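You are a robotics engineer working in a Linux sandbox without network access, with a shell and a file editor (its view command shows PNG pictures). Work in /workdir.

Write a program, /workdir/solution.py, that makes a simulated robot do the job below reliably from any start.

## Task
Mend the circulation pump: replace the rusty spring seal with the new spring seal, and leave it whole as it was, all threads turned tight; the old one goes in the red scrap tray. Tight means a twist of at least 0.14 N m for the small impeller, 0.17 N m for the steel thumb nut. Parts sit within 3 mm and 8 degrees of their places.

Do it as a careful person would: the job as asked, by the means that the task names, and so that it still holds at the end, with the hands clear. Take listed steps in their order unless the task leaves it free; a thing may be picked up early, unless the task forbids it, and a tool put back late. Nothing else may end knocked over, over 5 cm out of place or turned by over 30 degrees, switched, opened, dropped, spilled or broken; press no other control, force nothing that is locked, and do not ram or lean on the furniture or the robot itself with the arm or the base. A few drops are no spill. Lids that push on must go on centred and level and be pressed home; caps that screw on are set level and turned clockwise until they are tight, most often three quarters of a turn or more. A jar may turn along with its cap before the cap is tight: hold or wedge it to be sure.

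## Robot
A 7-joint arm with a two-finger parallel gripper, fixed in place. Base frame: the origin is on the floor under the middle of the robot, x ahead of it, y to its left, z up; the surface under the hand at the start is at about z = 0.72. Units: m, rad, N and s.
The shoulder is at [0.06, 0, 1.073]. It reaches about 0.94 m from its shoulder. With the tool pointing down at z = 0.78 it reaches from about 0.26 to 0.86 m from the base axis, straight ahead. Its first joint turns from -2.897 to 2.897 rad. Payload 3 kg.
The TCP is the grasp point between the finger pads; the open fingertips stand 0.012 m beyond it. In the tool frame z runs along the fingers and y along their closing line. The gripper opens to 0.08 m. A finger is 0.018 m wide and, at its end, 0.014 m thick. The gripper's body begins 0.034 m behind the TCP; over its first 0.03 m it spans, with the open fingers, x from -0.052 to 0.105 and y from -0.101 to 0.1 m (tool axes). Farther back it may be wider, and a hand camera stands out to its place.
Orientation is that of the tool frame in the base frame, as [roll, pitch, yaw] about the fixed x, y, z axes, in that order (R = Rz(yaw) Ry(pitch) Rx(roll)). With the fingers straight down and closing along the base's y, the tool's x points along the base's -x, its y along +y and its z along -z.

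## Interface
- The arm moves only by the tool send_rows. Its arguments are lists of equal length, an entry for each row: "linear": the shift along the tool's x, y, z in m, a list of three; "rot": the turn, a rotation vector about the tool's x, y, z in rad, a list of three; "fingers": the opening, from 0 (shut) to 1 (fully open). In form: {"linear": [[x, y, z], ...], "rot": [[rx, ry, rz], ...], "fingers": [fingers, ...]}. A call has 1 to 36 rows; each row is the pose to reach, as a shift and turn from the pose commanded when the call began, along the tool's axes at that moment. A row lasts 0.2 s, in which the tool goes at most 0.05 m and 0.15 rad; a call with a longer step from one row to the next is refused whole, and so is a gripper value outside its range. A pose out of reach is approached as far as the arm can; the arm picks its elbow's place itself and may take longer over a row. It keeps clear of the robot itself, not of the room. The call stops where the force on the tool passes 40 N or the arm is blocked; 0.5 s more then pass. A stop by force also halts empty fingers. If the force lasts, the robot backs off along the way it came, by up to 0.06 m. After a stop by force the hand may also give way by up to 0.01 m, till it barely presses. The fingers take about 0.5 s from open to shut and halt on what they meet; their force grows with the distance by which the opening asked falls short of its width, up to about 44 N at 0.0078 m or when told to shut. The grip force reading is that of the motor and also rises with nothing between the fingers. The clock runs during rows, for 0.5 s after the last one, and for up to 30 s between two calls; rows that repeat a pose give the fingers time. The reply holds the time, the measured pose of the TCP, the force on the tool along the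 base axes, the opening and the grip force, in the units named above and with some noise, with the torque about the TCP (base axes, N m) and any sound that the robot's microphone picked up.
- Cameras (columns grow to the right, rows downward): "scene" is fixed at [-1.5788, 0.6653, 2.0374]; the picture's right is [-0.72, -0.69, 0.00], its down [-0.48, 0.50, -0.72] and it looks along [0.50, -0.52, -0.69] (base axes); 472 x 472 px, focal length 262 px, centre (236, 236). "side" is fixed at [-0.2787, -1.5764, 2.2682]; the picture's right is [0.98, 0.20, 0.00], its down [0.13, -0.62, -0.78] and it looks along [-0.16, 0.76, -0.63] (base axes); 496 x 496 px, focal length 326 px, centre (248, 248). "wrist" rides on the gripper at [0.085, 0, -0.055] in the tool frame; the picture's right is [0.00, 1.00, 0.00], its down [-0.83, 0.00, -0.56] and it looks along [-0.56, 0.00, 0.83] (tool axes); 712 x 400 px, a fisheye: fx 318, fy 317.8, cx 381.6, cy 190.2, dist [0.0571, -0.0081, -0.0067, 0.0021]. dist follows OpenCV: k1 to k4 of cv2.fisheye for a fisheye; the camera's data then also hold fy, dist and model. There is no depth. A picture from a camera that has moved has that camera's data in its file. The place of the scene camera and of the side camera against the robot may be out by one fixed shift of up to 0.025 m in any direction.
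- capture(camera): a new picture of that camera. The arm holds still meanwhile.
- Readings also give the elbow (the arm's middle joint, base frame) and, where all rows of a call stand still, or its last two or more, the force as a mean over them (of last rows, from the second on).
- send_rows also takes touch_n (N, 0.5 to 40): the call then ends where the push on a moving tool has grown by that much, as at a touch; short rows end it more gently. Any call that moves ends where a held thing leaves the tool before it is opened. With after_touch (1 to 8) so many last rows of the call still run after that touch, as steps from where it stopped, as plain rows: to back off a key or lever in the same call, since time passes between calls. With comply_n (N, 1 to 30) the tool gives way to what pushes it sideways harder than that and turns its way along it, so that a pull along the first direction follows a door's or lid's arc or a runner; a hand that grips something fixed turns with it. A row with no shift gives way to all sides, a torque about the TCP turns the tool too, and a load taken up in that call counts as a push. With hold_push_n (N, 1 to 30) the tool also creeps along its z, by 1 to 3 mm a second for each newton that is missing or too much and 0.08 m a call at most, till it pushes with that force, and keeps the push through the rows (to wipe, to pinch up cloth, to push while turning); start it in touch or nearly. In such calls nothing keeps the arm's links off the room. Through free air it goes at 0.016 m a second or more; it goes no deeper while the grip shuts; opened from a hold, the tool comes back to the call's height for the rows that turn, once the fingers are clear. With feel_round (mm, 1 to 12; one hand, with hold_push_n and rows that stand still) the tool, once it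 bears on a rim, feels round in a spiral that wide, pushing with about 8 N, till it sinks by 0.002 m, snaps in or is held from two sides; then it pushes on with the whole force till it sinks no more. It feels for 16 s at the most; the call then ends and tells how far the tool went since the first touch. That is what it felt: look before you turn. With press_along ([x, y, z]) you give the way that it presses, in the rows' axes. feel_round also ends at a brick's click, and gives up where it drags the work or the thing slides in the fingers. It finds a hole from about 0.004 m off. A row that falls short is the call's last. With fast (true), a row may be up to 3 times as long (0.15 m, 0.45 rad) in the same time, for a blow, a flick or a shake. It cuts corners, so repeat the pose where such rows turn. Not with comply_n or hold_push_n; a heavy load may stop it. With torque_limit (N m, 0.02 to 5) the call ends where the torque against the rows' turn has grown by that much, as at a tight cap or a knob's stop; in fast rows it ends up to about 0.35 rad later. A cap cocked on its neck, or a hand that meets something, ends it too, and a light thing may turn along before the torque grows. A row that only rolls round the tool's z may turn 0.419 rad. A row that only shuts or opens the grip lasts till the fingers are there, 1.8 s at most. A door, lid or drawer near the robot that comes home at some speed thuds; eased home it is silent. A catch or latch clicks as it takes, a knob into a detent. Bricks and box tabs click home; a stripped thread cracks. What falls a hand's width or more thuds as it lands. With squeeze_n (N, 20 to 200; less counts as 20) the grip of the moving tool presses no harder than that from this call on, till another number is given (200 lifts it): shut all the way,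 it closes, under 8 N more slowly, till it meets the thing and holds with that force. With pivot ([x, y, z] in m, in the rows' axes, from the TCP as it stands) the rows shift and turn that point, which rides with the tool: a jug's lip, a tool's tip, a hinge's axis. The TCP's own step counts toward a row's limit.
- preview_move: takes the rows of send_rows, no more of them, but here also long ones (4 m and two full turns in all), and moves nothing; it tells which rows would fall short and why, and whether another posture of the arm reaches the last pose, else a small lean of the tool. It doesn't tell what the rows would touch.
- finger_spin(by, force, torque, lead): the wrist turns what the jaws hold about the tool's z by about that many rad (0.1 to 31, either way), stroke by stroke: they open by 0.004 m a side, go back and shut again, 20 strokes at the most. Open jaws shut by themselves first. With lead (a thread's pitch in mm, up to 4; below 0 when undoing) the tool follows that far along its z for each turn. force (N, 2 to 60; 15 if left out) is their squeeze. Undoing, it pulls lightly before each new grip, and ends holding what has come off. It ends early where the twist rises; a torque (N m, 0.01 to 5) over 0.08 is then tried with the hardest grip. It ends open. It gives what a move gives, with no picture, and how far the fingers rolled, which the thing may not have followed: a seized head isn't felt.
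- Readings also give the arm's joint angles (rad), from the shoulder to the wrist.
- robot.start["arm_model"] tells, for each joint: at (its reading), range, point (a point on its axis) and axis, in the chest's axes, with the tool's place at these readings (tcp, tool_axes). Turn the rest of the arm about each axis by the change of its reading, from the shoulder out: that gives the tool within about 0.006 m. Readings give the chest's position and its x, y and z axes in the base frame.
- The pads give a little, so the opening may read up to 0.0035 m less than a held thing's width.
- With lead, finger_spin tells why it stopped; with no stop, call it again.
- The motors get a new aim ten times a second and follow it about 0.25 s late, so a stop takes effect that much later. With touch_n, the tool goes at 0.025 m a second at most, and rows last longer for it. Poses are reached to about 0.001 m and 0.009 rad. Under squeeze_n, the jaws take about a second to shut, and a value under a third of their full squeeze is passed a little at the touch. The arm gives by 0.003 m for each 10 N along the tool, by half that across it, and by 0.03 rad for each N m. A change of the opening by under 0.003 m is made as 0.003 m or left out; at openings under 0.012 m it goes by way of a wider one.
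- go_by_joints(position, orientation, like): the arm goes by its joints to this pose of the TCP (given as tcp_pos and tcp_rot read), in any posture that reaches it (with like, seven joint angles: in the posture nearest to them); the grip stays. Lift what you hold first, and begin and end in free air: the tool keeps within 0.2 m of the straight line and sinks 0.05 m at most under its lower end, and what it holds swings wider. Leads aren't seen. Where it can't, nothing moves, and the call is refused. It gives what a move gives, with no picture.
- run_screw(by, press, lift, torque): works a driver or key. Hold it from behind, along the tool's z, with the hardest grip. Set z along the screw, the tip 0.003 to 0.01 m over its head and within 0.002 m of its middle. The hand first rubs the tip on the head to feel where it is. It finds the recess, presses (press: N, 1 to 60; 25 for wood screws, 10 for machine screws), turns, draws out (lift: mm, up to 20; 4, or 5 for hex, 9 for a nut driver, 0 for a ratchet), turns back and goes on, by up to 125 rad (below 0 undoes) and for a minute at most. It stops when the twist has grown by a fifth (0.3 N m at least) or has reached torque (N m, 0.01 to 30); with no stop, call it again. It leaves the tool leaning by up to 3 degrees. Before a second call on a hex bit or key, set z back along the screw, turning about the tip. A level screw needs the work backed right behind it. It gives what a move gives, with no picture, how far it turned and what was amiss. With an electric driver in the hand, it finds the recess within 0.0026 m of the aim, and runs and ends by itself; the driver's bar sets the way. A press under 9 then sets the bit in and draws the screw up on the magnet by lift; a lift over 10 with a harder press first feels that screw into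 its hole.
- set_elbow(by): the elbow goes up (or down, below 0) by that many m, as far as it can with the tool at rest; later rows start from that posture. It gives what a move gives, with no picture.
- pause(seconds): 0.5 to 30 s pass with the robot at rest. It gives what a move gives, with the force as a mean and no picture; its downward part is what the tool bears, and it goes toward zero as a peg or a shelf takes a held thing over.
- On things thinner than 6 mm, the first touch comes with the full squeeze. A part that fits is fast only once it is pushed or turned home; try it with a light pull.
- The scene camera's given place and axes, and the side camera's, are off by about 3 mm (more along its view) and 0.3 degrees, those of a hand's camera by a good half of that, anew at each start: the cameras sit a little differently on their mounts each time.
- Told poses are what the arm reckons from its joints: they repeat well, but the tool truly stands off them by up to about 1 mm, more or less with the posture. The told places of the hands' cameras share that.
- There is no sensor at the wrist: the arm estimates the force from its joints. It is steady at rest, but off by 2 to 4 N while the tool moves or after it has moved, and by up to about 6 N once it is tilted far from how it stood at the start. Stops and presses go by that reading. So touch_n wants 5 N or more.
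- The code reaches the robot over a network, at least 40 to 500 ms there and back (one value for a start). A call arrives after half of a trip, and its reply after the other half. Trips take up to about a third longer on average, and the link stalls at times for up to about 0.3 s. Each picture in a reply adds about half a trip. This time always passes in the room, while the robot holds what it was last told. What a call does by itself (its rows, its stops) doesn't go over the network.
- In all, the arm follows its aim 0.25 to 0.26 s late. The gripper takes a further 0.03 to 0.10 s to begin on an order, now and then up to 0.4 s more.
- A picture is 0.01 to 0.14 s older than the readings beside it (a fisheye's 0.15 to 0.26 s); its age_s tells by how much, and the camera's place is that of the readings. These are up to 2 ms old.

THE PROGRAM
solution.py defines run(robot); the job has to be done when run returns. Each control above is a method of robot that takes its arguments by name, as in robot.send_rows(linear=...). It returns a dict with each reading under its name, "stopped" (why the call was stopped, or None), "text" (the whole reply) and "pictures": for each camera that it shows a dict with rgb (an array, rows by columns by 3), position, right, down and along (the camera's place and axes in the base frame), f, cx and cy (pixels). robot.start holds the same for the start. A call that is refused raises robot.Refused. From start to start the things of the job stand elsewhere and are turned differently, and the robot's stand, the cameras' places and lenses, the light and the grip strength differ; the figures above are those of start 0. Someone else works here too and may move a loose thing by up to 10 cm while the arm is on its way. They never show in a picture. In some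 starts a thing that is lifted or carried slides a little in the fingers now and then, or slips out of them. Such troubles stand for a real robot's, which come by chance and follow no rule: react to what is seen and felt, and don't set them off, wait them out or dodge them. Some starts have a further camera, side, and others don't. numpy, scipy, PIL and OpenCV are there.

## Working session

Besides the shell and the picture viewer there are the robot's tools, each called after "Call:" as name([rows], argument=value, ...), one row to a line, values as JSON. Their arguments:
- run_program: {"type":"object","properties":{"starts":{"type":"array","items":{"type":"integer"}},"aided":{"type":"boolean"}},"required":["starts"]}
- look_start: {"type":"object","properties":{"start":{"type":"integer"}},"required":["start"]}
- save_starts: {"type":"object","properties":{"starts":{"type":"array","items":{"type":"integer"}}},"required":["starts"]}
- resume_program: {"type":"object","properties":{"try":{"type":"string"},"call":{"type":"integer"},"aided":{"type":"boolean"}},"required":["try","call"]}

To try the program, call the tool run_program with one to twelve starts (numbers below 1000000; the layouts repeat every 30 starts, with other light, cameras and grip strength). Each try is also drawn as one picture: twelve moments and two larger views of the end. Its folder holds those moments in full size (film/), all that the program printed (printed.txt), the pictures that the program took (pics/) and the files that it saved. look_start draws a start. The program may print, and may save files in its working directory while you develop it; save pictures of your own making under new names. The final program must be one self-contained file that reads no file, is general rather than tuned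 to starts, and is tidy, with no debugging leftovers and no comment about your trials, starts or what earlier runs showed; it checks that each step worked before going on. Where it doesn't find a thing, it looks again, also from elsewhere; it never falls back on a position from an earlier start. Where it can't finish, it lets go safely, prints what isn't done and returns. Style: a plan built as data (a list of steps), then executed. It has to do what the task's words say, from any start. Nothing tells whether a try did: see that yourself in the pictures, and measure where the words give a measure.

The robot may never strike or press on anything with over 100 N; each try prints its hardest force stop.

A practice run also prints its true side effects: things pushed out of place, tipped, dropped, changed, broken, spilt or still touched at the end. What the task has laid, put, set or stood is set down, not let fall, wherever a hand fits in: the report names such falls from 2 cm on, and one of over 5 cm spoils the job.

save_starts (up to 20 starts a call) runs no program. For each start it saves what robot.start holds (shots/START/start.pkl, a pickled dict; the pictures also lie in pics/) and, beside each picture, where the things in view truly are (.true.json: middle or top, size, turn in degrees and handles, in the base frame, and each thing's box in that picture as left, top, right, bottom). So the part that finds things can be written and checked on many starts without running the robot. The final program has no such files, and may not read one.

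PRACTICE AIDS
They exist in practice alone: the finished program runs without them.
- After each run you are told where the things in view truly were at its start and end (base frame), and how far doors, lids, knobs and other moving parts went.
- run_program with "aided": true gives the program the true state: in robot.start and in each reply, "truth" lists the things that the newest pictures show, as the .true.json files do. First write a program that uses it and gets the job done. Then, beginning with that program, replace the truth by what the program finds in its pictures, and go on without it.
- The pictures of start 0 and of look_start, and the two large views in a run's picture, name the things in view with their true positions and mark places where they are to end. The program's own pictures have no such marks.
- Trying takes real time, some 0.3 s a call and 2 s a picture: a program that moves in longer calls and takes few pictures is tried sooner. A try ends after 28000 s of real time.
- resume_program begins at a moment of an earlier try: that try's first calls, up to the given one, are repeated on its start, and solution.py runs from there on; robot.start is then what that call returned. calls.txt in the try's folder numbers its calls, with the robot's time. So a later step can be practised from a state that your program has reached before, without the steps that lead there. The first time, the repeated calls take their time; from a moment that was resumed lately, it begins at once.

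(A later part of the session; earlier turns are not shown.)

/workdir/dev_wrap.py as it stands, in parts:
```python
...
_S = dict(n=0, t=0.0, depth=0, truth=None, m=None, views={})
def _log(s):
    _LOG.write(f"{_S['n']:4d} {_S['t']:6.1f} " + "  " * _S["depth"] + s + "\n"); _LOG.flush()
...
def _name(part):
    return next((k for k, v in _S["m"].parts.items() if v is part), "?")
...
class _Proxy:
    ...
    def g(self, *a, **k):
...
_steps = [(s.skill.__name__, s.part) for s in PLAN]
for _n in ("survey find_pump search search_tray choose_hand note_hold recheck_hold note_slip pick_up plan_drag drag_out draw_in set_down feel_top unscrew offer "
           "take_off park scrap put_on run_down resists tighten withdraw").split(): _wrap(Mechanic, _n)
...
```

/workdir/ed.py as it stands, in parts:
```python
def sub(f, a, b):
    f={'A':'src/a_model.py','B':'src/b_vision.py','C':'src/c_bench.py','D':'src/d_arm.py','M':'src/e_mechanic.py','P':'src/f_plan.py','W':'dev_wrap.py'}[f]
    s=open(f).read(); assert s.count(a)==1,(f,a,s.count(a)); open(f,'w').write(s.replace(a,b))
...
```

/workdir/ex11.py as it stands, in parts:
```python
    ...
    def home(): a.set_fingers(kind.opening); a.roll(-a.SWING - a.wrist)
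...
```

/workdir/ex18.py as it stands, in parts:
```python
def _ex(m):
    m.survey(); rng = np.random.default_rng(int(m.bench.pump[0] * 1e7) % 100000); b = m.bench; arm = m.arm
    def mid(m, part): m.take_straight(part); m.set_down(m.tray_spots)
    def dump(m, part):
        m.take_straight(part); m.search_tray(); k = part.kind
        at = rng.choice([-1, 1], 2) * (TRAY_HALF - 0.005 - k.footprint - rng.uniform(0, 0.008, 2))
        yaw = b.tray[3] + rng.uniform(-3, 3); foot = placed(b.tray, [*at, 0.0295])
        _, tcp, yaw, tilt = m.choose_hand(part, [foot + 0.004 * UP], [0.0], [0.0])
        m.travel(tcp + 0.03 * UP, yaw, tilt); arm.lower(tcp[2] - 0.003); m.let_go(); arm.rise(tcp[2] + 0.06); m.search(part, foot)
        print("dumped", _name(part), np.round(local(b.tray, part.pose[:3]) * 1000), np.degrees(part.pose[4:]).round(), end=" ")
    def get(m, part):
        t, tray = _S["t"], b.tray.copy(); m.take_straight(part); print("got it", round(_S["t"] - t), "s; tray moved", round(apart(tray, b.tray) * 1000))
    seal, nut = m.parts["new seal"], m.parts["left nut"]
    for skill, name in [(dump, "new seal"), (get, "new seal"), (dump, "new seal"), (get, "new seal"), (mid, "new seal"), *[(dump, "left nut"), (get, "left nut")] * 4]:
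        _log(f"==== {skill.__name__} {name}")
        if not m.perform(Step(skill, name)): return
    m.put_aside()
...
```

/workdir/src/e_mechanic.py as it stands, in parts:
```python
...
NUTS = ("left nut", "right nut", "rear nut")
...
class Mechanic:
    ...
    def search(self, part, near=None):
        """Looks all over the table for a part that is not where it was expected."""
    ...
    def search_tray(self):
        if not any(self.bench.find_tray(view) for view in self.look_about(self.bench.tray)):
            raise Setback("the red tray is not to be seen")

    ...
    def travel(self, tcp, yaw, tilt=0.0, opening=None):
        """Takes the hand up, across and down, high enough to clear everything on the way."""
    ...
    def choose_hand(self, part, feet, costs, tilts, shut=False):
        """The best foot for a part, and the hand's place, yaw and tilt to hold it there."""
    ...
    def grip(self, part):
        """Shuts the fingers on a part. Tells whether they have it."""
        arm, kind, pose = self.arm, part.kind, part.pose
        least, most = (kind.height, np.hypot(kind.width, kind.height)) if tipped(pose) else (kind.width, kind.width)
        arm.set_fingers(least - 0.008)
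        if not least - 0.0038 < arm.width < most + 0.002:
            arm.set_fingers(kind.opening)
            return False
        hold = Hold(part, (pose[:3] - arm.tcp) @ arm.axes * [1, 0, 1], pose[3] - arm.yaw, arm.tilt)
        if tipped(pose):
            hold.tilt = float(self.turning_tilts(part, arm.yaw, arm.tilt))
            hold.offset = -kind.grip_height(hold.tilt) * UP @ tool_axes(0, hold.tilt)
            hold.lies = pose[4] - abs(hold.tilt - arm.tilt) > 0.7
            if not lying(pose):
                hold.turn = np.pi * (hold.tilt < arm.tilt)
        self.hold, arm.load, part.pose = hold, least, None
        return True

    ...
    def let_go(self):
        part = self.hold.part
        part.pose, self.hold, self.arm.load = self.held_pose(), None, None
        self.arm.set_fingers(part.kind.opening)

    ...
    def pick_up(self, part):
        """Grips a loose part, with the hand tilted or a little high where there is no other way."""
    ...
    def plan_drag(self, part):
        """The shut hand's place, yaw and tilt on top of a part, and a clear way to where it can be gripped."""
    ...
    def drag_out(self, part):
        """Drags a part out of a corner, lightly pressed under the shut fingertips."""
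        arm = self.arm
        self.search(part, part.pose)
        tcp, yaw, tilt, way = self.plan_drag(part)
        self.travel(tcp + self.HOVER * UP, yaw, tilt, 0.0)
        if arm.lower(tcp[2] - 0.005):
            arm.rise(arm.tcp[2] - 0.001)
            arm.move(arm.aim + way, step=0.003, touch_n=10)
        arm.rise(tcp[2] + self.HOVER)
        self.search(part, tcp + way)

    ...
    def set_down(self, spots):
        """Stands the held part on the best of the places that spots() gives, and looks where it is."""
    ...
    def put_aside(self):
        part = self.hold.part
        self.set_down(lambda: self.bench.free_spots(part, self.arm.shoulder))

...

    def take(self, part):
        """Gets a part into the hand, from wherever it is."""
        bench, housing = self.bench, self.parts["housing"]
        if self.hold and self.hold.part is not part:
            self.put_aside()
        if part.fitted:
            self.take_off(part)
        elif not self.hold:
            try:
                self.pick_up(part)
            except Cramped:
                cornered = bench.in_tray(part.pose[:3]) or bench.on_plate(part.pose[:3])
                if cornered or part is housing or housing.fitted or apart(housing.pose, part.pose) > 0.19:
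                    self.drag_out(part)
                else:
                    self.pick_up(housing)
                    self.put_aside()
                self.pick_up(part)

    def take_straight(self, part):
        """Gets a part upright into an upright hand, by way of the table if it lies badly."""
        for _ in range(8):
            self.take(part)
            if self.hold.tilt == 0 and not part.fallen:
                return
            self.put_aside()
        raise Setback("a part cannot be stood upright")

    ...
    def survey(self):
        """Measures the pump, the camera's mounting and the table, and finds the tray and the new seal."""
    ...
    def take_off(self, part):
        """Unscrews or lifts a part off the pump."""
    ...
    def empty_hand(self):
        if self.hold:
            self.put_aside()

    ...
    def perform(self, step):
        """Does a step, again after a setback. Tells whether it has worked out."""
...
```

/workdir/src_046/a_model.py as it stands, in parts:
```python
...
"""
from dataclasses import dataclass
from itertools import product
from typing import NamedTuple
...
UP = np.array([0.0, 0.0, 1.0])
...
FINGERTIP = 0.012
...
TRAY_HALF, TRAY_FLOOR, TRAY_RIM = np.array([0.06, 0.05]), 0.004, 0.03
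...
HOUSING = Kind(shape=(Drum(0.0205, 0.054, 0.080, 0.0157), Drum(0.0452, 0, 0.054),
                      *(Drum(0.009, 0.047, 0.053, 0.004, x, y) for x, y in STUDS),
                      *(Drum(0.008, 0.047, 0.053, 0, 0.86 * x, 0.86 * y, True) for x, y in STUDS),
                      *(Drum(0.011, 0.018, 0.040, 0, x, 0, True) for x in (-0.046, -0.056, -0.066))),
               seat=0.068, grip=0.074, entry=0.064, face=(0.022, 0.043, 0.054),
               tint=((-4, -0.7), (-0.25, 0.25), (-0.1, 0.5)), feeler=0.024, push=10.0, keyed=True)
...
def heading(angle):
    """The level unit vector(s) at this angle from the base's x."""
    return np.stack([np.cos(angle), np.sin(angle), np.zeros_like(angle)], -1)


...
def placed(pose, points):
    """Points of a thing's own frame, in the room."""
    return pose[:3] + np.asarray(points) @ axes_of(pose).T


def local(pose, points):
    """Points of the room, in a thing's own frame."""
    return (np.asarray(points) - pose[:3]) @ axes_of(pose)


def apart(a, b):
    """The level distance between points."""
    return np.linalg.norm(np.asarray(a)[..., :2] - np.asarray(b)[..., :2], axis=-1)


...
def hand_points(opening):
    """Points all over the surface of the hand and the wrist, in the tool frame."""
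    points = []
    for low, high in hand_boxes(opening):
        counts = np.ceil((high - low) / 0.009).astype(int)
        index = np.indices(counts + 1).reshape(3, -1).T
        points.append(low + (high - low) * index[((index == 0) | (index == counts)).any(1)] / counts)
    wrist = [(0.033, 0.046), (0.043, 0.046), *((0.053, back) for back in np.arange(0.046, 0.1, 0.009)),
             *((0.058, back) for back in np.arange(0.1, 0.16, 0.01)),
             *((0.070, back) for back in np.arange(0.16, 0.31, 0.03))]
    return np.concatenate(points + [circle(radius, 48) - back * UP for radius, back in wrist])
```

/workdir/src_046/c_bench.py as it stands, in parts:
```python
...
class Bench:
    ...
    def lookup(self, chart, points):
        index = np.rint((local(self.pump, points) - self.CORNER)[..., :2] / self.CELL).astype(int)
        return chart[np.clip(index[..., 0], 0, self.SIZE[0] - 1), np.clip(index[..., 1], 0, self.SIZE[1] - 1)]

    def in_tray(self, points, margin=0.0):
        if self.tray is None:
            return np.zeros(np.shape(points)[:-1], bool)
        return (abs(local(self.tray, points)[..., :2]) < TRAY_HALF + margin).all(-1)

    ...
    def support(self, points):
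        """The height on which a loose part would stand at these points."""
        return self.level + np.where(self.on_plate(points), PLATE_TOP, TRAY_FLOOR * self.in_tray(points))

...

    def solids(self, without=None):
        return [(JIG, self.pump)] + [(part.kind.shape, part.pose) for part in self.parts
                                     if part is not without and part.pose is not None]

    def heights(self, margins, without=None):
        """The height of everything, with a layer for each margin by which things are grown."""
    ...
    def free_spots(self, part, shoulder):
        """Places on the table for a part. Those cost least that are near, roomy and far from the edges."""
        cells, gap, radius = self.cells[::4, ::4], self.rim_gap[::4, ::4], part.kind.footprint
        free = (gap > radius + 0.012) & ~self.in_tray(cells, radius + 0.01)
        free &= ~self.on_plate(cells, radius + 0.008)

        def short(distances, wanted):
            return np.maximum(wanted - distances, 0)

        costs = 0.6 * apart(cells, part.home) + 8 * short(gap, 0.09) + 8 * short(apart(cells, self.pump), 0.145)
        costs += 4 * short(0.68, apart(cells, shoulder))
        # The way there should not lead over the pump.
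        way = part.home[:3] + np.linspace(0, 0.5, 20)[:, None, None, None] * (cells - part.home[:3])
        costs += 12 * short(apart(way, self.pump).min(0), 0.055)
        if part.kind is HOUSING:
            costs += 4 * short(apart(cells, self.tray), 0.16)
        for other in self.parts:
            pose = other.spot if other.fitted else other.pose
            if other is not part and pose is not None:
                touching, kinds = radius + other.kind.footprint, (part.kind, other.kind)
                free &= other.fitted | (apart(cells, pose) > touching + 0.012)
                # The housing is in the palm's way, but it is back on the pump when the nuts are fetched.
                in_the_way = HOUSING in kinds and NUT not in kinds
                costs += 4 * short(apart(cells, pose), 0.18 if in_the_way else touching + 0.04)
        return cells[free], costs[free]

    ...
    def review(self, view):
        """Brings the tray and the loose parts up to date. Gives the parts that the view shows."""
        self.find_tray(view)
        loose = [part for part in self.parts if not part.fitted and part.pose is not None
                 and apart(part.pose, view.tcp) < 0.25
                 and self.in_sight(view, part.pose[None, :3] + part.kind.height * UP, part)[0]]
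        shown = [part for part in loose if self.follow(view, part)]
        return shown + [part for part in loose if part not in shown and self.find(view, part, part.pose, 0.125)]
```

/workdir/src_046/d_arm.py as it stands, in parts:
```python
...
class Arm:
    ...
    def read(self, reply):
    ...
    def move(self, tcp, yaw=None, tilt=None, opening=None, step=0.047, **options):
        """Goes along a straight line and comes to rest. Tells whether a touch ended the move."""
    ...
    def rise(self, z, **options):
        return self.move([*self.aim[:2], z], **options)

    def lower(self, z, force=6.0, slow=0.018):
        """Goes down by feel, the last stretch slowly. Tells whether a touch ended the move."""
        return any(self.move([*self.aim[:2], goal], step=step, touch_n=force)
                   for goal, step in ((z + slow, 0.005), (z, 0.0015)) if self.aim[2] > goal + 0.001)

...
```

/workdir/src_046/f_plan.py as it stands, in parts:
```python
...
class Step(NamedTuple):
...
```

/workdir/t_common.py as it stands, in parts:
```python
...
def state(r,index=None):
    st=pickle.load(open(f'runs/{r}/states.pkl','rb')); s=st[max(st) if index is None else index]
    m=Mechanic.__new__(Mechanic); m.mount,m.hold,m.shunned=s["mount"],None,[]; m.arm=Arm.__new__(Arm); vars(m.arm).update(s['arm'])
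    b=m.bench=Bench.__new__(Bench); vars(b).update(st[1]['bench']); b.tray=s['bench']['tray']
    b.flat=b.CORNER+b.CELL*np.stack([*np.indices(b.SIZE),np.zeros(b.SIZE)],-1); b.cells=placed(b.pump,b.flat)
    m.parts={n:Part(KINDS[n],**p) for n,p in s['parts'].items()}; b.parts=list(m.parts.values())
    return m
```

View /workdir/runs/047_start20/film.png

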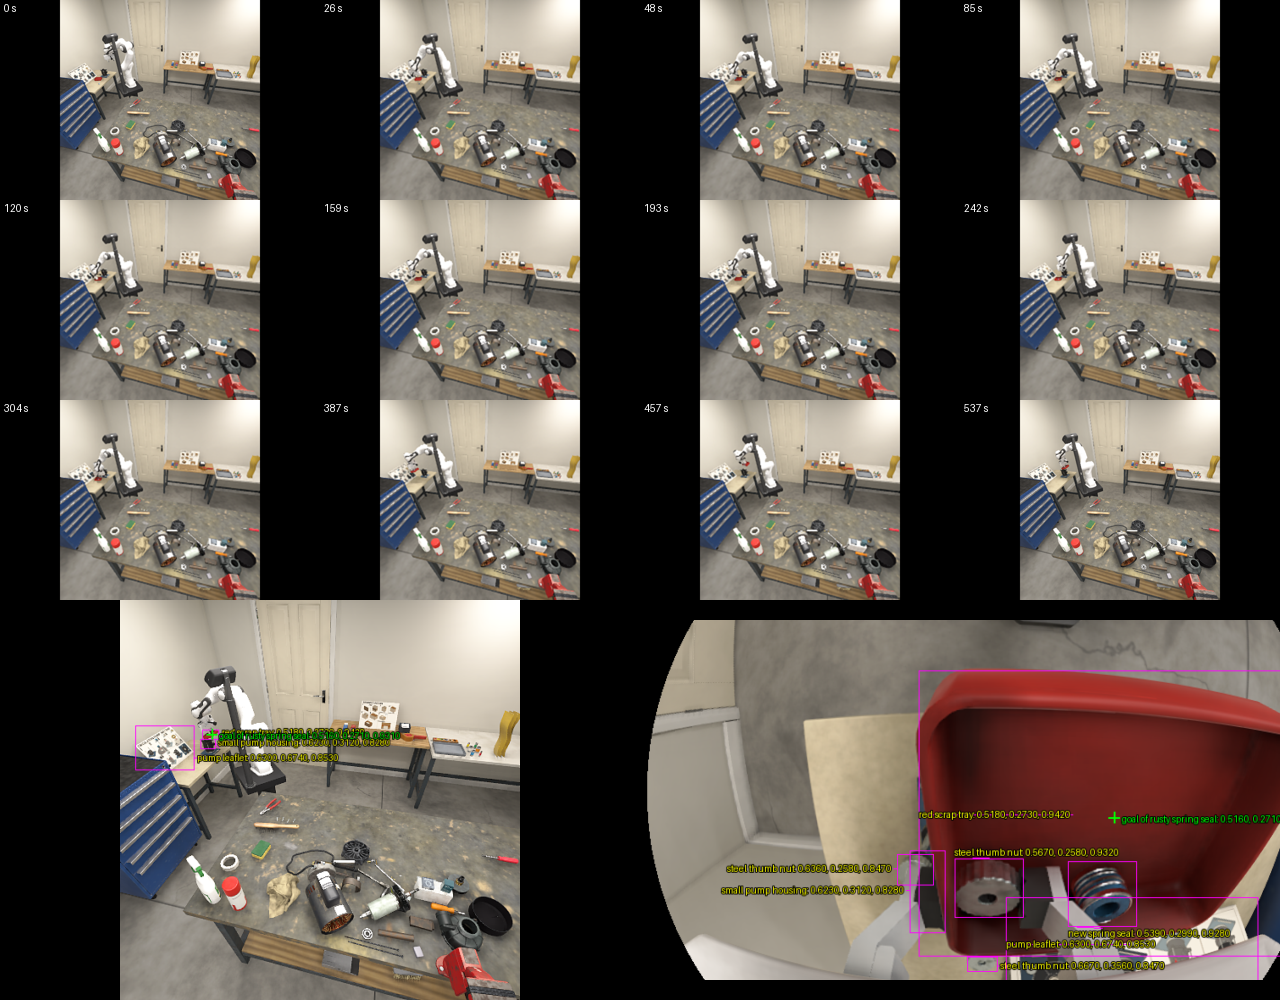

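```bash
cd /workdir && python3 - <<'EOF'
def edit(p,pairs):
    s=open(p).read()
    for old,new in pairs:
        assert s.count(old)==1,(s.count(old),old)
        s=s.replace(old,new)
    open(p,'w').write(s)
edit('src/a_model.py',[('''    """Points all over the surface of the hand and the wrist, in the tool frame."""
    points = []
''','''    """Points all over the hand and the wrist, and where the fingertips pass as they shut, in the tool frame."""
    passed = opening / 2 - np.array([0.003, 0.006, 0.009])
    points = [list(product((-0.008, 0, 0.008), (*passed, *-passed), [FINGERTIP]))]
''')])
edit('src/e_mechanic.py',[("< arm.width < most + 0.002:","< arm.width < most + 0.001:"),
('''        """Drags a part out of a corner, lightly pressed under the shut fingertips."""
''','''        """Walks a part out of a corner under the shut fingertips, which twist to and fro so that it slides."""
'''),
('''            arm.rise(arm.tcp[2] - 0.001)
            arm.move(arm.aim + way, step=0.003, touch_n=10)
''','''            start = arm.tcp - 0.001 * UP
            for count, shift in enumerate(np.linspace(0 * way, way, int(np.linalg.norm(way) / 0.001))):
                if arm.move(start + shift, yaw + 0.2 * (-1) ** count, touch_n=10):
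                    break
''')])
EOF
python3 - <<'EOF'
import re,glob,numpy as np,collections
W=collections.defaultdict(list)
for f in glob.glob('/workdir/runs/0[234]*/log.txt'):
    for m in re.finditer(r'\. 1r d\[0.0,0.0,0.0\] rz0.00 f(\d+)  -> \S+ w([\d.]+) g(\d+)',open(f).read()):
        if int(m[3])>15: W[int(m[1])].append(float(m[2]))
for k,v in sorted(W.items()): print(k,len(v),np.percentile(v,[0,1,50,99,100]))
EOF
sed -i 's/\[(dump, "new seal"), (get, "new seal"), (dump, "new seal"), (get, "new seal"), (mid/[(mid/' ex18.py; ./build.sh dev None None ex18.py
```

```text
0 528 [23.4 23.4 23.8 29.2 29.2]
5 63 [12.9   12.9   23.7   24.138 24.2  ]
8 29 [15.8 15.8 21.9 22.1 22.1]
15 269 [21.5   21.6   22.    22.232 22.3  ]
17 618 [22.1 23.4 23.8 24.2 26.7]
20 4 [23.8   23.812 24.2   24.297 24.3  ]
22 175 [28.5 28.6 29.  29.2 29.2]
31 94 [37.2   37.386 37.8   38.2   38.2  ]
33 91 [39.4 39.4 39.8 40.  40. ]
1671 solution.py
```

Call:
run_program(starts=[38,12,14,20], aided=true)

```text
start 38: the program ran to its end; ended at 678 s after 299 calls; force stops 0; side effects: none; picture: runs/048_start38/film.png
truly, at the start (base frame, m): new spring seal middle [0.517, 0.608, 0.728], turned 128.0 degrees; small pump housing middle [0.588, 0.418, 0.828], turned -45.0 degrees; steel thumb nut middle [0.631, 0.462, 0.847], turned -45.0 degrees; steel thumb nut middle [0.533, 0.431, 0.847], turned -45.0 degrees; steel thumb nut middle [0.601, 0.364, 0.847], turned -45.0 degrees; red scrap tray top [0.412, 0.528, 0.724], turned 101.0 degrees; red scrap tray middle [0.412, 0.528, 0.735], turned 101.0 degrees
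truly, at the end (base frame, m): new spring seal middle [0.401, 0.551, 0.732], turned 131.0 degrees; small pump housing middle [0.588, 0.418, 0.828], turned -45.0 degrees; steel thumb nut middle [0.631, 0.462, 0.847], turned -45.0 degrees; steel thumb nut middle [0.38, 0.561, 0.73], turned 12.0 degrees; steel thumb nut middle [0.601, 0.364, 0.847], turned -45.0 degrees; red scrap tray top [0.412, 0.533, 0.724], turned 102.0 degrees; red scrap tray middle [0.412, 0.533, 0.735], turned 102.0 degrees; pump leaflet middle [0.663, 0.693, 0.853], turned -35.0 degrees
dumped left nut [-37. -28.   4.] [] got it 118 s; tray moved 2
dumped left nut [-41. -32.   4.] [] got it 132 s; tray moved 2
dumped left nut [-41.  31.   4.] [] got it 148 s; tray moved 3
dumped left nut [34. 26.  4.] [] get left nut: there is no room for the hand
get left nut: there is no room for the hand
get left nut: there is no room for the hand
get left nut: there is no room for the hand
get left nut: there is no room for the hand
get left nut: there is no room for the hand

start 12: the program ran to its end; ended at 816 s after 377 calls; force stops 0; side effects: none; picture: runs/048_start12/film.png
truly, at the start (base frame, m): new spring seal middle [0.609, 0.498, 0.728], turned 111.0 degrees; small pump housing middle [0.623, 0.312, 0.828], turned -45.0 degrees; steel thumb nut middle [0.667, 0.356, 0.847], turned -45.0 degrees; steel thumb nut middle [0.569, 0.325, 0.847], turned -45.0 degrees; steel thumb nut middle [0.636, 0.258, 0.847], turned -45.0 degrees; red scrap tray top [0.476, 0.579, 0.724], turned 9.0 degrees
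truly, at the end (base frame, m): new spring seal middle [0.473, 0.585, 0.732], turned 156.0 degrees; small pump housing middle [0.623, 0.312, 0.828], turned -45.0 degrees; steel thumb nut middle [0.544, 0.441, 0.726], turned -33.0 degrees; red scrap tray top [0.473, 0.585, 0.724], turned 8.0 degrees; red scrap tray middle [0.473, 0.585, 0.735], turned 8.0 degrees; pump leaflet middle [0.649, 0.683, 0.853], turned -44.0 degrees
dumped left nut [ 37. -26.   4.] [] get left nut: there is no room for the hand
got it 72 s; tray moved 1
dumped left nut [ 37. -32.   4.] [] get left nut: there is no room for the hand
get left nut: there is no room for the hand
got it 123 s; tray moved 1
dumped left nut [-38. -31.   4.] [] got it 121 s; tray moved 1
dumped left nut [38. 31.  4.] [] got it 124 s; tray moved 2

start 14: the program ran to its end; ended at 1022 s after 426 calls; force stops 0; side effects: none; picture: runs/048_start14/film.png
truly, at the start (base frame, m): new spring seal middle [0.133, 0.667, 0.728], turned -94.0 degrees; small pump housing middle [0.22, 0.562, 0.828], turned 0.0 degrees; small impeller middle [0.22, 0.565, 0.823], turned 0.0 degrees; steel thumb nut middle [0.22, 0.623, 0.847], turned 0.0 degrees; steel thumb nut middle [0.172, 0.532, 0.847], turned 0.0 degrees; steel thumb nut middle [0.267, 0.532, 0.847], turned 0.0 degrees; red scrap tray top [0.058, 0.489, 0.724], turned -14.0 degrees
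truly, at the end (base frame, m): new spring seal middle [0.062, 0.488, 0.732], turned 160.0 degrees; small pump housing middle [0.22, 0.562, 0.828], turned 0.0 degrees; small impeller middle [0.22, 0.565, 0.823], turned 0.0 degrees; steel thumb nut middle [0.22, 0.623, 0.847], turned 0.0 degrees; steel thumb nut middle [0.071, 0.597, 0.726], turned 31.0 degrees; steel thumb nut middle [0.267, 0.532, 0.847], turned 0.0 degrees; red scrap tray top [0.062, 0.486, 0.724], turned -13.0 degrees; red scrap tray middle [0.062, 0.486, 0.735], turned -13.0 degrees; pump leaflet middle [0.041, 0.832, 0.853], turned -2.0 degrees
dumped left nut [37. 31.  4.] [] get left nut: there is no room for the hand
got it 145 s; tray moved 4
dumped left nut [41. 30.  4.] [] get left nut: there is no room for the hand
get left nut: there is no room for the hand
got it 100 s; tray moved 6
dumped left nut [-39. -33.   4.] [] got it 149 s; tray moved 2
dumped left nut [ 35. -25.   4.] [] get left nut: a loose part cannot be gripped
got it 20 s; tray moved 3

start 20: the program ran to its end; ended at 744 s after 354 calls; force stops 0; side effects: none; picture: runs/048_start20/film.png
truly, at the start (base frame, m): new spring seal middle [0.366, 0.478, 0.728], turned 20.0 degrees; small pump housing middle [0.623, 0.312, 0.828], turned -45.0 degrees; steel thumb nut middle [0.569, 0.325, 0.847], turned -45.0 degrees; steel thumb nut middle [0.636, 0.258, 0.847], turned -45.0 degrees; red scrap tray top [0.544, 0.458, 0.724], turned 63.0 degrees
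truly, at the end (base frame, m): new spring seal middle [0.543, 0.462, 0.732], turned 21.0 degrees; small pump housing middle [0.623, 0.312, 0.828], turned -45.0 degrees; steel thumb nut middle [0.459, 0.407, 0.726], turned -72.0 degrees; red scrap tray top [0.545, 0.46, 0.724], turned 62.0 degrees; red scrap tray middle [0.545, 0.46, 0.735], turned 62.0 degrees; pump leaflet middle [0.63, 0.674, 0.853], turned -44.0 degrees
dumped left nut [-36. -28.   4.] [] got it 141 s; tray moved 1
dumped left nut [42. 31.  4.] [] got it 93 s; tray moved 0
dumped left nut [ 40. -31.   4.] [] get left nut: there is no room for the hand
got it 99 s; tray moved 2
dumped left nut [40. 31.  4.] [] got it 121 s; tray moved 1
```

```bash
cd /workdir && cp final_035.py solution.py; F='> choose\|> review\|picture\|touch_n.: 10'; awk '/==== get left nut/{c++} c==4' runs/048_start38/log.txt | grep -v "$F" | grep -v " \. " | cut -c1-170 | head -42; echo ......; awk '/==== get left nut/{c++} c==2' runs/048_start12/log.txt | grep -v "$F" | grep -v " \. "| cut -c1-170 | grep -v "> \|review" | head -40; echo ......;  awk '/==== get left nut/{c++} c==4' runs/048_start14/log.txt | grep -v "$F" | cut -c1-170 | grep -v "> [a-z]" | head -64
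```

```text
 287  602.8 ==== get left nut
 287  602.8 > pick_up left nut
 287  602.8   !! choose_hand: Cramped there is no room for the hand
 287  602.8 !! pick_up: Cramped there is no room for the hand
 287  602.8 > drag_out left nut
 287  602.8   > search left nut
 289  614.7     < review new seal [-39.9,225.8,4.0] est-true [2.3,0.2,1.4] tilt 0 yaw 131.0
 289  614.7   < search [-48.2,248.4,4.0][-12.] est-true [1.4,0.3,1.4] tilt 0 yaw 12.0
 289  614.7   > plan_drag left nut
 289  614.7     < choose_hand uv [-48.2,248.4,13.5] yaw -60 tilt 0
 289  614.7     !! choose_hand: Cramped there is no room for the hand
 289  614.7   !! plan_drag: Cramped there is no room for the hand
 289  614.7 !! drag_out: Cramped there is no room for the hand
 289  614.7 > pick_up left nut
 289  614.7   !! choose_hand: Cramped there is no room for the hand
 289  614.7 !! pick_up: Cramped there is no room for the hand
 289  614.7 > drag_out left nut
 289  614.7   > search left nut
 291  627.7     < review new seal [-39.9,225.4,4.0] est-true [2.6,-0.1,1.4] tilt 0 yaw 131.0
 291  627.7   < search [-48.3,248.2,4.0][-12.] est-true [1.5,0.1,1.4] tilt 0 yaw 12.0
 291  627.7   > plan_drag left nut
 291  627.7     < choose_hand uv [-48.3,248.2,13.5] yaw -60 tilt 0
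 291  627.7     !! choose_hand: Cramped there is no room for the hand
 291  627.7   !! plan_drag: Cramped there is no room for the hand
 291  627.7 !! drag_out: Cramped there is no room for the hand
 291  627.7 > pick_up left nut
 291  627.7   !! choose_hand: Cramped there is no room for the hand
 291  627.7 !! pick_up: Cramped there is no room for the hand
 291  627.7 > drag_out left nut
 291  627.7   > search left nut
 293  640.4     < review new seal [-39.3,225.2,4.0] est-true [3.0,0.2,1.4] tilt 0 yaw 131.0
 293  640.4   < search [-48.0,248.2,4.0][-12.] est-true [1.7,0.3,1.4] tilt 0 yaw 12.0
 293  640.4   > plan_drag left nut
 293  640.4     < choose_hand uv [-48.0,248.2,13.5] yaw -60 tilt 0
 293  640.4     !! choose_hand: Cramped there is no room for the hand
 293  640.4   !! plan_drag: Cramped there is no room for the hand
 293  640.4 !! drag_out: Cramped there is no room for the hand
 293  640.4 > pick_up left nut
 293  640.4   !! choose_hand: Cramped there is no room for the hand
 293  640.4 !! pick_up: Cramped there is no room for the hand
 293  640.4 > drag_out left nut
 293  640.4   > search left nut
......
 138  299.6 ==== get left nut
 138  299.6   !! choose_hand: Cramped there is no room for the hand
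 138  299.6 !! pick_up: Cramped there is no room for the hand
 140  311.2   < search [94.5,249.3,4.0][1.] est-true [0.5,0.7,0.5] tilt 0 yaw -32.0
 140  311.2     < choose_hand uv [94.5,254.3,13.5] yaw 45 tilt 0
 140  311.2     < choose_hand uv [100.5,259.7,7.0] yaw -30 tilt 0
 140  311.2   < plan_drag aside [-3.5,3.5,25.0] tilt 0 way [-3.1,11.6,0.0]
 160  356.3   < search [100.0,260.4,4.0][-4.] est-true [-0.5,0.4,0.5] tilt 0 yaw -46.0
 160  356.3   !! choose_hand: Cramped there is no room for the hand
 160  356.3 !! pick_up: Cramped there is no room for the hand
 160  356.3   !! choose_hand: Cramped there is no room for the hand
 160  356.3 !! pick_up: Cramped there is no room for the hand
 162  367.7   < search [100.3,260.4,4.0][-4.] est-true [-0.3,0.6,0.5] tilt 0 yaw -46.0
 162  367.7     < choose_hand uv [100.3,260.4,13.5] yaw -30 tilt 0
 162  367.7     < choose_hand uv [97.3,265.6,7.0] yaw -30 tilt 0
 162  367.7   < plan_drag aside [0.0,0.0,25.0] tilt 0 way [-5.8,1.6,0.0]
 176  402.5   < search [97.5,264.8,4.0][-4.] est-true [-0.3,-0.3,0.5] tilt 0 yaw -59.0
 176  402.5   !! choose_hand: Cramped there is no room for the hand
 176  402.5 !! pick_up: Cramped there is no room for the hand
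 176  402.5   !! choose_hand: Cramped there is no room for the hand
 176  402.5 !! pick_up: Cramped there is no room for the hand
 178  413.9   < search [97.2,265.2,4.0][-7.] est-true [-0.8,-0.3,0.5] tilt 0 yaw -59.0
 178  413.9     < choose_hand uv [97.2,265.2,13.5] yaw -45 tilt 0
 178  413.9     < choose_hand uv [105.7,273.6,7.0] yaw -15 tilt 0
 178  413.9   < plan_drag aside [0.0,0.0,25.0] tilt 0 way [0.0,12.0,0.0]
 198  459.3   < search [107.1,272.9,4.0][11.] est-true [0.8,1.2,0.5] tilt 0 yaw -72.0
 198  459.3   < choose_hand uv [107.1,272.9,4.0] yaw 150 tilt -21
 202  476.8   < choose_hand uv [106.1,273.1,4.0] yaw 156 tilt -14
 204  480.5   < choose_hand uv [106.1,273.0,4.0] yaw -42 tilt -7
 209  492.0   < choose_hand uv [106.2,273.1,4.0] yaw -42 tilt -7
 214  501.4   < note_hold True offset [-1.5,0.0,14.9] seen [-1.6,0.5,14.9] turn -8.8 est-true [-1.0,0.5,0.5] tilt 0 yaw -72.0
 214  501.4   < choose_hand uv [32.0,148.0,0.0] yaw -72 tilt -7
 218  506.1   < choose_hand uv [32.0,148.0,0.0] yaw -72 tilt -7
 224  515.6   < choose_hand uv [33.0,147.5,0.0] yaw -72 tilt 0
 226  517.4   < choose_hand uv [32.7,147.7,0.0] yaw -72 tilt 0
 231  525.7   < note_hold True offset [-0.1,-0.0,15.5] seen [0.4,-0.1,15.5] turn 26.8 est-true [0.1,-0.6,0.5] tilt 0 yaw -102.0
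 231  525.7 ==== dump left nut
 234  530.2 < choose_hand uv [33.0,296.4,33.5] yaw 0 tilt 0
 241  541.4 < search [33.8,296.5,4.0][1.] est-true [0.3,-0.1,0.5] tilt 0 yaw -30.0
......
 358  853.3 ==== get left nut
 358  853.3   !! choose_hand: Cramped there is no room for the hand
 358  853.3 !! pick_up: Cramped there is no room for the hand
 359  864.4     . 2r d[0.2,0.0,0.1] rz-0.00 f35  -> [34.0,518.9,940.4] w34.5 g0 F[-1, 1, 0] Tz0.03 J7 1.03
 360  864.4     < review new seal [-75.9,157.6,4.0] est-true [-0.0,0.9,0.4] tilt 0 yaw 160.0
 360  864.4   < search [-45.7,185.8,4.0][1.] est-true [-0.3,1.1,0.4] tilt 0 yaw 68.0
 360  864.4     < choose_hand uv [-49.2,182.3,13.5] yaw 0 tilt 0
 360  864.4     < choose_hand uv [-63.0,190.5,7.0] yaw 60 tilt 0
 360  864.4   < plan_drag aside [3.5,-3.5,25.0] tilt 0 way [-4.7,-17.4,0.0]
 361  878.3   . 4r d[-35.4,-3.3,126.2] rz-0.00 f0  -> [36.9,515.9,809.3] w0.0 g32 F[-1, 0, 2] Tz0.06 J7 1.25
 362  881.3   . 11r d[-0.0,-0.1,47.0] rz0.00 f0 {'touch_n': 6.0} -> [37.5,515.8,762.7] w0.0 g32 F[-1, 2, 2] Tz0.16 J7 1.33
 363  884.6   . 14r d[0.0,-0.0,18.0] rz0.00 f0 {'touch_n': 6.0} -> [37.2,515.8,749.6] w0.0 g32 F[0, -1, 2] Tz0.06 J7 1.35 STOP stopped in row 13: the force on the tool ch
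 381  916.5   . 3r d[-0.0,-0.0,-60.8] rz0.00 f0  -> [32.6,497.8,808.5] w0.0 g32 F[0, 1, -1] Tz-0.02 J7 1.09
 382  918.1     . 4r d[0.0,0.1,-131.3] rz0.20 f0  -> [31.7,497.9,940.5] w0.0 g32 F[-1, 2, -2] Tz0.12 J7 1.00
 383  918.1     < review new seal [-75.9,157.2,4.0] est-true [0.3,0.9,0.4] tilt 0 yaw 160.0
 383  918.1   < search [-63.6,190.7,4.0][-4.] est-true [-0.2,0.1,0.4] tilt 0 yaw 76.0
 383  918.1   < choose_hand uv [-63.6,190.7,4.0] yaw 72 tilt -21
 384  933.8   . 18r d[-44.1,3.3,132.5] rz-1.19 f35  -> [29.3,501.2,800.7] w35.0 g0 F[0, 2, -1] Tz-0.19 J7 0.34
 385  933.8   < review left nut [-64.0,191.0,4.0] est-true [-0.4,-0.2,0.4] tilt 0 yaw 76.0; new seal [-76.4,157.5,4.0] est-true [0.0,0.5,0.4] tilt 0 yaw 160.0
 385  933.8   < choose_hand uv [-64.0,191.0,7.0] yaw 72 tilt 0
 386  938.3   . 4r d[0.5,0.5,-2.0] rz0.00 f35  -> [29.1,501.3,802.6] w35.0 g0 F[0, 1, -1] Tz-0.06 J7 0.14
 387  938.3   < review left nut [-64.0,190.6,4.0] est-true [-0.1,-0.3,0.4] tilt 0 yaw 76.0; new seal [-76.2,157.2,4.0] est-true [0.3,0.6,0.4] tilt 0 yaw 160.0
 387  938.3   < choose_hand uv [-64.0,190.6,4.0] yaw 72 tilt -30
 388  943.0   . 6r d[0.3,0.1,1.3] rz0.00 f35  -> [29.2,501.1,802.2] w35.0 g0 F[-2, 1, -2] Tz0.01 J7 0.39
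 389  943.0   < review left nut [-64.1,191.1,4.0] est-true [-0.5,-0.4,0.4] tilt 0 yaw 76.0; new seal [-76.4,157.7,4.0] est-true [-0.2,0.4,0.4] tilt 0 yaw 160.0
 389  943.0   < choose_hand uv [-64.1,191.1,4.0] yaw 78 tilt 14
 390  948.2   . 8r d[-1.2,0.4,1.2] rz-0.11 f35  -> [28.2,500.9,800.3] w35.0 g0 F[0, 2, 1] Tz0.05 J7 -0.15
 391  948.2   < review left nut [-63.9,190.2,4.0] est-true [0.3,-0.1,0.4] tilt 0 yaw 76.0; new seal [-76.2,157.6,4.0] est-true [0.0,0.6,0.4] tilt 0 yaw 160.0
 391  948.2   < choose_hand uv [-63.9,190.2,7.0] yaw 78 tilt 0
 392  952.3   . 3r d[0.2,-0.4,-2.9] rz0.00 f35  -> [30.1,501.1,802.5] w35.0 g0 F[0, 2, -1] Tz0.02 J7 0.04
 393  952.3   < review left nut [-63.8,191.7,4.0] est-true [-1.2,-0.0,0.4] tilt 0 yaw 76.0; new seal [-75.9,158.2,4.0] est-true [-0.7,1.0,0.4] tilt 0 yaw 160.0
 393  952.3   < choose_hand uv [-63.8,191.7,4.0] yaw 72 tilt -21
 394  956.9   . 5r d[-1.7,0.3,1.9] rz0.10 f35  -> [27.6,500.8,801.3] w35.0 g0 F[0, 2, -1] Tz0.09 J7 0.34
 395  956.9   < review left nut [-64.1,190.9,4.0] est-true [-0.4,-0.3,0.4] tilt 0 yaw 76.0; new seal [-76.4,157.7,4.0] est-true [-0.2,0.4,0.4] tilt 0 yaw 160.0
 395  956.9   < choose_hand uv [-64.1,190.9,7.0] yaw 72 tilt 0
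 396  961.3   . 4r d[1.5,-0.1,-1.5] rz-0.00 f35  -> [28.7,500.9,802.3] w35.0 g0 F[-1, 2, 0] Tz0.04 J7 0.12
 397  961.3   < review left nut [-64.0,190.7,4.0] est-true [-0.2,-0.3,0.4] tilt 0 yaw 76.0; new seal [-76.1,157.4,4.0] est-true [0.1,0.7,0.4] tilt 0 yaw 160.0
 397  961.3   < choose_hand uv [-64.0,190.7,4.0] yaw 72 tilt -30
 398  966.1   . 6r d[0.2,-0.0,1.2] rz0.00 f35  -> [28.8,501.0,801.8] w35.0 g0 F[-1, 2, -1] Tz-0.04 J7 0.39
 399  966.1   < review left nut [-64.2,191.2,4.0] est-true [-0.6,-0.4,0.4] tilt 0 yaw 76.0; new seal [-76.6,157.8,4.0] est-true [-0.2,0.3,0.4] tilt 0 yaw 160.0
 399  966.1   < choose_hand uv [-64.2,191.2,4.0] yaw 78 tilt 14
 400  971.3   . 8r d[-1.1,0.4,1.1] rz-0.11 f35  -> [28.4,500.5,800.6] w35.0 g0 F[-1, 2, -1] Tz0.04 J7 -0.17
 401  971.3   < review left nut [-63.9,190.3,4.0] est-true [0.2,-0.1,0.4] tilt 0 yaw 76.0; new seal [-76.4,157.1,4.0] est-true [0.5,0.5,0.4] tilt 0 yaw 160.0
 401  971.3   < choose_hand uv [-63.9,190.3,7.0] yaw 78 tilt 0
 402  975.6   . 3r d[0.1,-0.5,-2.8] rz0.00 f35  -> [28.9,500.4,803.1] w35.0 g0 F[0, 1, -2] Tz-0.06 J7 0.03
 403  975.6   < review left nut [-63.9,190.8,4.0] est-true [-0.3,-0.1,0.4] tilt 0 yaw 76.0; new seal [-76.0,157.4,4.0] est-true [0.2,0.8,0.4] tilt 0 yaw 160.0
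 403  975.6   < choose_hand uv [-63.9,190.8,4.0] yaw 72 tilt -21
 404  980.1   . 5r d[-0.4,-0.1,2.1] rz0.10 f35  -> [29.1,501.0,801.2] w35.0 g0 F[0, 1, -1] Tz0.03 J7 0.32
 405  980.1   < review left nut [-64.2,191.1,4.0] est-true [-0.5,-0.5,0.4] tilt 0 yaw 76.0; new seal [-76.6,158.1,4.0] est-true [-0.5,0.3,0.4] tilt 0 yaw 160.0
 405  980.1   < choose_hand uv [-64.2,191.1,4.0] yaw 78 tilt 14
 406  985.1   . 6r d[-0.6,0.5,0.7] rz-0.10 f35  -> [28.4,500.3,799.5] w35.0 g0 F[-1, 2, 0] Tz0.01 J7 -0.17
 407  985.1   < review left nut [-63.9,190.3,4.0] est-true [0.3,-0.1,0.4] tilt 0 yaw 76.0; new seal [-76.2,157.1,4.0] est-true [0.5,0.6,0.4] tilt 0 yaw 160.0
 407  985.1 !! pick_up: Setback a loose part cannot be gripped
 407  985.1   < choose_hand uv [-63.9,190.3,4.0] yaw 78 tilt -14
 408  989.6   . 5r d[0.6,-0.6,-0.3] rz-0.00 f35  -> [29.4,500.6,800.5] w35.0 g0 F[-1, 3, -1] Tz-0.03 J7 0.20
 409  989.6   < review left nut [-64.1,191.1,4.0] est-true [-0.6,-0.3,0.4] tilt 0 yaw 76.0; new seal [-76.4,157.9,4.0] est-true [-0.3,0.5,0.4] tilt 0 yaw 160.0
 409  989.6   < choose_hand uv [-64.1,191.1,7.0] yaw 78 tilt 0
 410  993.9   . 3r d[-0.1,0.3,-2.8] rz-0.00 f35  -> [28.1,500.7,802.3] w35.0 g0 F[-1, 1, 0] Tz-0.02 J7 0.02
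 411  993.9   < review left nut [-64.2,190.7,4.0] est-true [-0.2,-0.4,0.4] tilt 0 yaw 76.0; new seal [-76.4,157.3,4.0] est-true [0.3,0.5,0.4] tilt 0 yaw 160.0
 411  993.9   < choose_hand uv [-64.2,190.7,7.0] yaw 78 tilt 0
 412  998.0   . 2r d[0.5,-0.0,-0.2] rz0.00 f35  -> [28.0,500.7,802.3] w35.0 g0 F[0, 1, 0] Tz-0.04 J7 0.02
 413 1001.2   . 12r d[-0.1,-0.0,51.8] rz0.00 f35 {'touch_n': 6.0} -> [28.6,500.3,751.0] w35.0 g0 F[-1, 2, 3] Tz0.17 J7 0.11
 414 1003.4   . 7r d[0.0,0.0,8.0] rz-0.00 f35 {'touch_n': 6.0} -> [28.8,501.0,743.3] w35.0 g0 F[0, 2, 0] Tz0.15 J7 0.12
 415 1005.2   . 1r d[0.0,0.0,0.0] rz0.00 f17  -> [28.9,501.1,743.6] w23.7 g40 F[0, 2, 1] Tz0.17 J7 0.12
```

```bash
cd /workdir && python3 - <<'EOF'
def edit(p,pairs):
    s=open(p).read()
    for old,new in pairs:
        assert s.count(old)==1,(s.count(old),old)
        s=s.replace(old,new)
    open(p,'w').write(s)
s=open('src/e_mechanic.py').read()
a=s.index('    def take(self, part):'); b=s.index('    def take_straight(self, part):')
s=s[:a]+'''    def pick_out(self, part):
        """Picks up a loose part. If it is hemmed in, its neighbours are moved, or else it is dragged out."""
        moved = [part]
        for _ in range(5):
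            with suppress(Cramped):
                return self.pick_up(part)
            near = [other for other in self.bench.loose() if other not in moved
                    and apart(other.pose, part.pose) < (0.19 if other.kind is HOUSING else 0.06)]
            if near:
                moved.append(min(near, key=lambda other: apart(other.pose, part.pose)))
                with suppress(Cramped):
                    self.pick_up(moved[-1])
                self.empty_hand()
            else:
                self.drag_out(part)
        return self.pick_up(part)

    def take(self, part):
        """Gets a part into the hand, from wherever it is."""
        if self.hold and self.hold.part is not part:
            self.put_aside()
        if part.fitted:
            self.take_off(part)
        elif not self.hold:
            self.pick_out(part)

'''+s[b:]
open('src/e_mechanic.py','w').write(s)
edit('src/a_model.py',[("from dataclasses import dataclass\n","from contextlib import suppress\nfrom dataclasses import dataclass\n")])
edit('src/c_bench.py',[('''    def solids(self, without=None):
''','''    def loose(self):
        return [part for part in self.parts if not part.fitted and part.pose is not None]

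    def solids(self, without=None):
'''),
('''        for other in self.parts:
            if part.fallen and other is not part and other.pose is not None and not other.fitted:
''','''        for other in self.loose():
            if part.fallen and other is not part:
'''),
('''        loose = [part for part in self.parts if not part.fitted and part.pose is not None
                 and apart(part.pose, view.tcp) < 0.25
''','''        loose = [part for part in self.loose() if apart(part.pose, view.tcp) < 0.25
'''),
('''        # The way there should not lead over the pump.
        way = part.home[:3] + np.linspace(0, 0.5, 20)[:, None, None, None] * (cells - part.home[:3])
        costs += 12 * short(apart(way, self.pump).min(0), 0.055)
''','''        # The way there should not lead over the pump or the tray.
        way = part.home[:3] + np.linspace(0, 1, 40)[:, None, None, None] * (cells - part.home[:3])
        costs += 12 * short(apart(way, self.pump).min(0), 0.055)
        costs += TRAYW * self.in_tray(way, 0.01).mean(0) * apart(cells, part.home)
''')])
EOF
cat > t42.py <<'EOF'
from t_common import *
import t_common
runs={}
for f in sorted(glob.glob('runs/0[1-4]*/states.pkl')):
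    r=f.split('/')[1]
    if r>='019': runs[int(r.split('start')[1])%30]=r
for W in (0,1,2,4):
    t_common.TRAYW=W; out=[]
    for lay,r in sorted(runs.items()):
        m=state(r,1); b=m.bench; h=m.parts['housing']
        feet,costs=b.free_spots(h,m.arm.shoulder); h.spot=feet[np.argmin(costs)]
        for n in (*NUTS,'housing','wear ring','impeller'):
            p=m.parts[n]; p.fitted=False; p.pose=None
            feet,costs=b.free_spots(p,m.arm.shoulder); f=feet[np.argmin(costs)]; p.pose=np.array([*f,0])
            way=np.linspace(p.home[:3],f,100); L=apart(f,p.home)
            out.append((lay,n=='housing',L,b.in_tray(way).mean()*L,b.lookup(b.rim_gap,f),apart(f,m.arm.shoulder),apart(f,b.pump), apart(f,h.pose) if n in('wear ring','impeller') else 1))
    o=np.array(out,float); s=o[o[:,1]==0]
    print(W,len(runs),'len',s[:,2].mean().round(3),'over tray',s[:,3].mean().round(4),'n cross',(s[:,3]>0).sum(),'of',len(s),'gap',np.percentile(s[:,4],[0,5,25,50]).round(3),'reach',np.percentile(s[:,5],[50,95,100]).round(3),'pump',s[:,6].min().round(3),'housing',s[:,7].min().round(3),'housing cross',(o[o[:,1]==1][:,3]>0).sum())
EOF
timeout 500 python3 t42.py
```

```text
0 30 len 0.197 over tray 0.0106 n cross 20 of 150 gap [0.042 0.084 0.09  0.096] reach [0.637 0.717 0.778] pump 0.132 housing 0.178 housing cross 0
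1 30 len 0.195 over tray 0.0057 n cross 11 of 150 gap [0.054 0.084 0.09  0.096] reach [0.637 0.73  0.778] pump 0.132 housing 0.178 housing cross 0
2 30 len 0.19 over tray 0.0036 n cross 8 of 150 gap [0.054 0.084 0.09  0.096] reach [0.637 0.732 0.778] pump 0.119 housing 0.178 housing cross 0
4 30 len 0.184 over tray 0.0 n cross 0 of 150 gap [0.042 0.08  0.09  0.093] reach [0.636 0.736 0.786] pump 0.113 housing 0.172 housing cross 0
```

```bash
cd /workdir && sed -i 's/costs += TRAYW \* self.in_tray/costs += self.in_tray/' src/c_bench.py && sed -i 's/pick_up plan_drag/pick_up pick_out plan_drag/' dev_wrap.py && cat > ex19.py <<'EOF'
def _ex(m):
    m.survey(); rng = np.random.default_rng(int(m.bench.pump[0] * 1e7) % 100000); b = m.bench; arm = m.arm
    def mid(m, part): m.take_straight(part); m.set_down(m.tray_spots)
    def dump(m, part):
        m.take_straight(part); m.search_tray(); k = part.kind
        at = rng.choice([-1, 1], 2) * (TRAY_HALF - 0.005 - k.footprint - rng.uniform(0, 0.008, 2))
        foot = placed(b.tray, [*at, 0.0295])
        _, tcp, yaw, tilt = m.choose_hand(part, [foot + 0.004 * UP], [0.0], [0.0])
        m.travel(tcp + 0.03 * UP, yaw, tilt); arm.lower(tcp[2] - 0.003); m.let_go(); arm.rise(tcp[2] + 0.06); m.search(part, foot)
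        print("tray", _name(part), np.round(local(b.tray, part.pose[:3]) * 1000), np.degrees(part.pose[4:]).round(), end=" ")
    def jig(m, part):
        m.take_straight(part); hold = m.hold
        for _ in range(30):
            at = placed(b.pump, rng.uniform(0.072, 0.1) * heading(rng.uniform(-np.pi, np.pi))); at[2] = b.support(at)
            if b.lookup(b.rim_gap, at) < 0.03 or b.lookup(b.heights([0.015]), at)[0] > b.level + 0.01: continue
            m.hold = None; part.pose = np.array([*at, 0])
            try: m.choose_hand(part, [at, at + 0.003 * UP], [0.0, 1.0], m.TILTS); continue
            except Cramped: pass
            try: m.plan_drag(part); break
            except Cramped: pass
        m.hold, part.pose = hold, None
        hs = np.arange(0, 0.16, 0.01)
        foot, tcp, yaw, tilt = m.choose_hand(part, at + hs[:, None] * UP, 20 * hs, [0.0])
        m.travel(tcp + 0.03 * UP, yaw, tilt); arm.lower(tcp[2] - 0.003); m.let_go(); arm.rise(tcp[2] + 0.06); m.search(part, foot)
        print("jig", _name(part), np.round(local(b.pump, foot) * 1000), np.round(local(b.pump, part.pose[:3]) * 1000), np.degrees(part.pose[4:]).round(), end=" ")
    def get(m, part):
        t, tray = _S["t"], b.tray.copy(); m.take_straight(part); print("got it", round(_S["t"] - t), "s; tray moved", round(apart(tray, b.tray) * 1000))
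    for skill, name in [(mid, "new seal"), (dump, "left nut"), (get, "left nut"), *[(jig, "left nut"), (get, "left nut")] * 4]:
        _log(f"==== {skill.__name__} {name}")
        if not m.perform(Step(skill, name)): return
    m.put_aside()
EXPERIMENT = _ex
EOF
./build.sh dev None None ex19.py
```

```text
1696 solution.py
```

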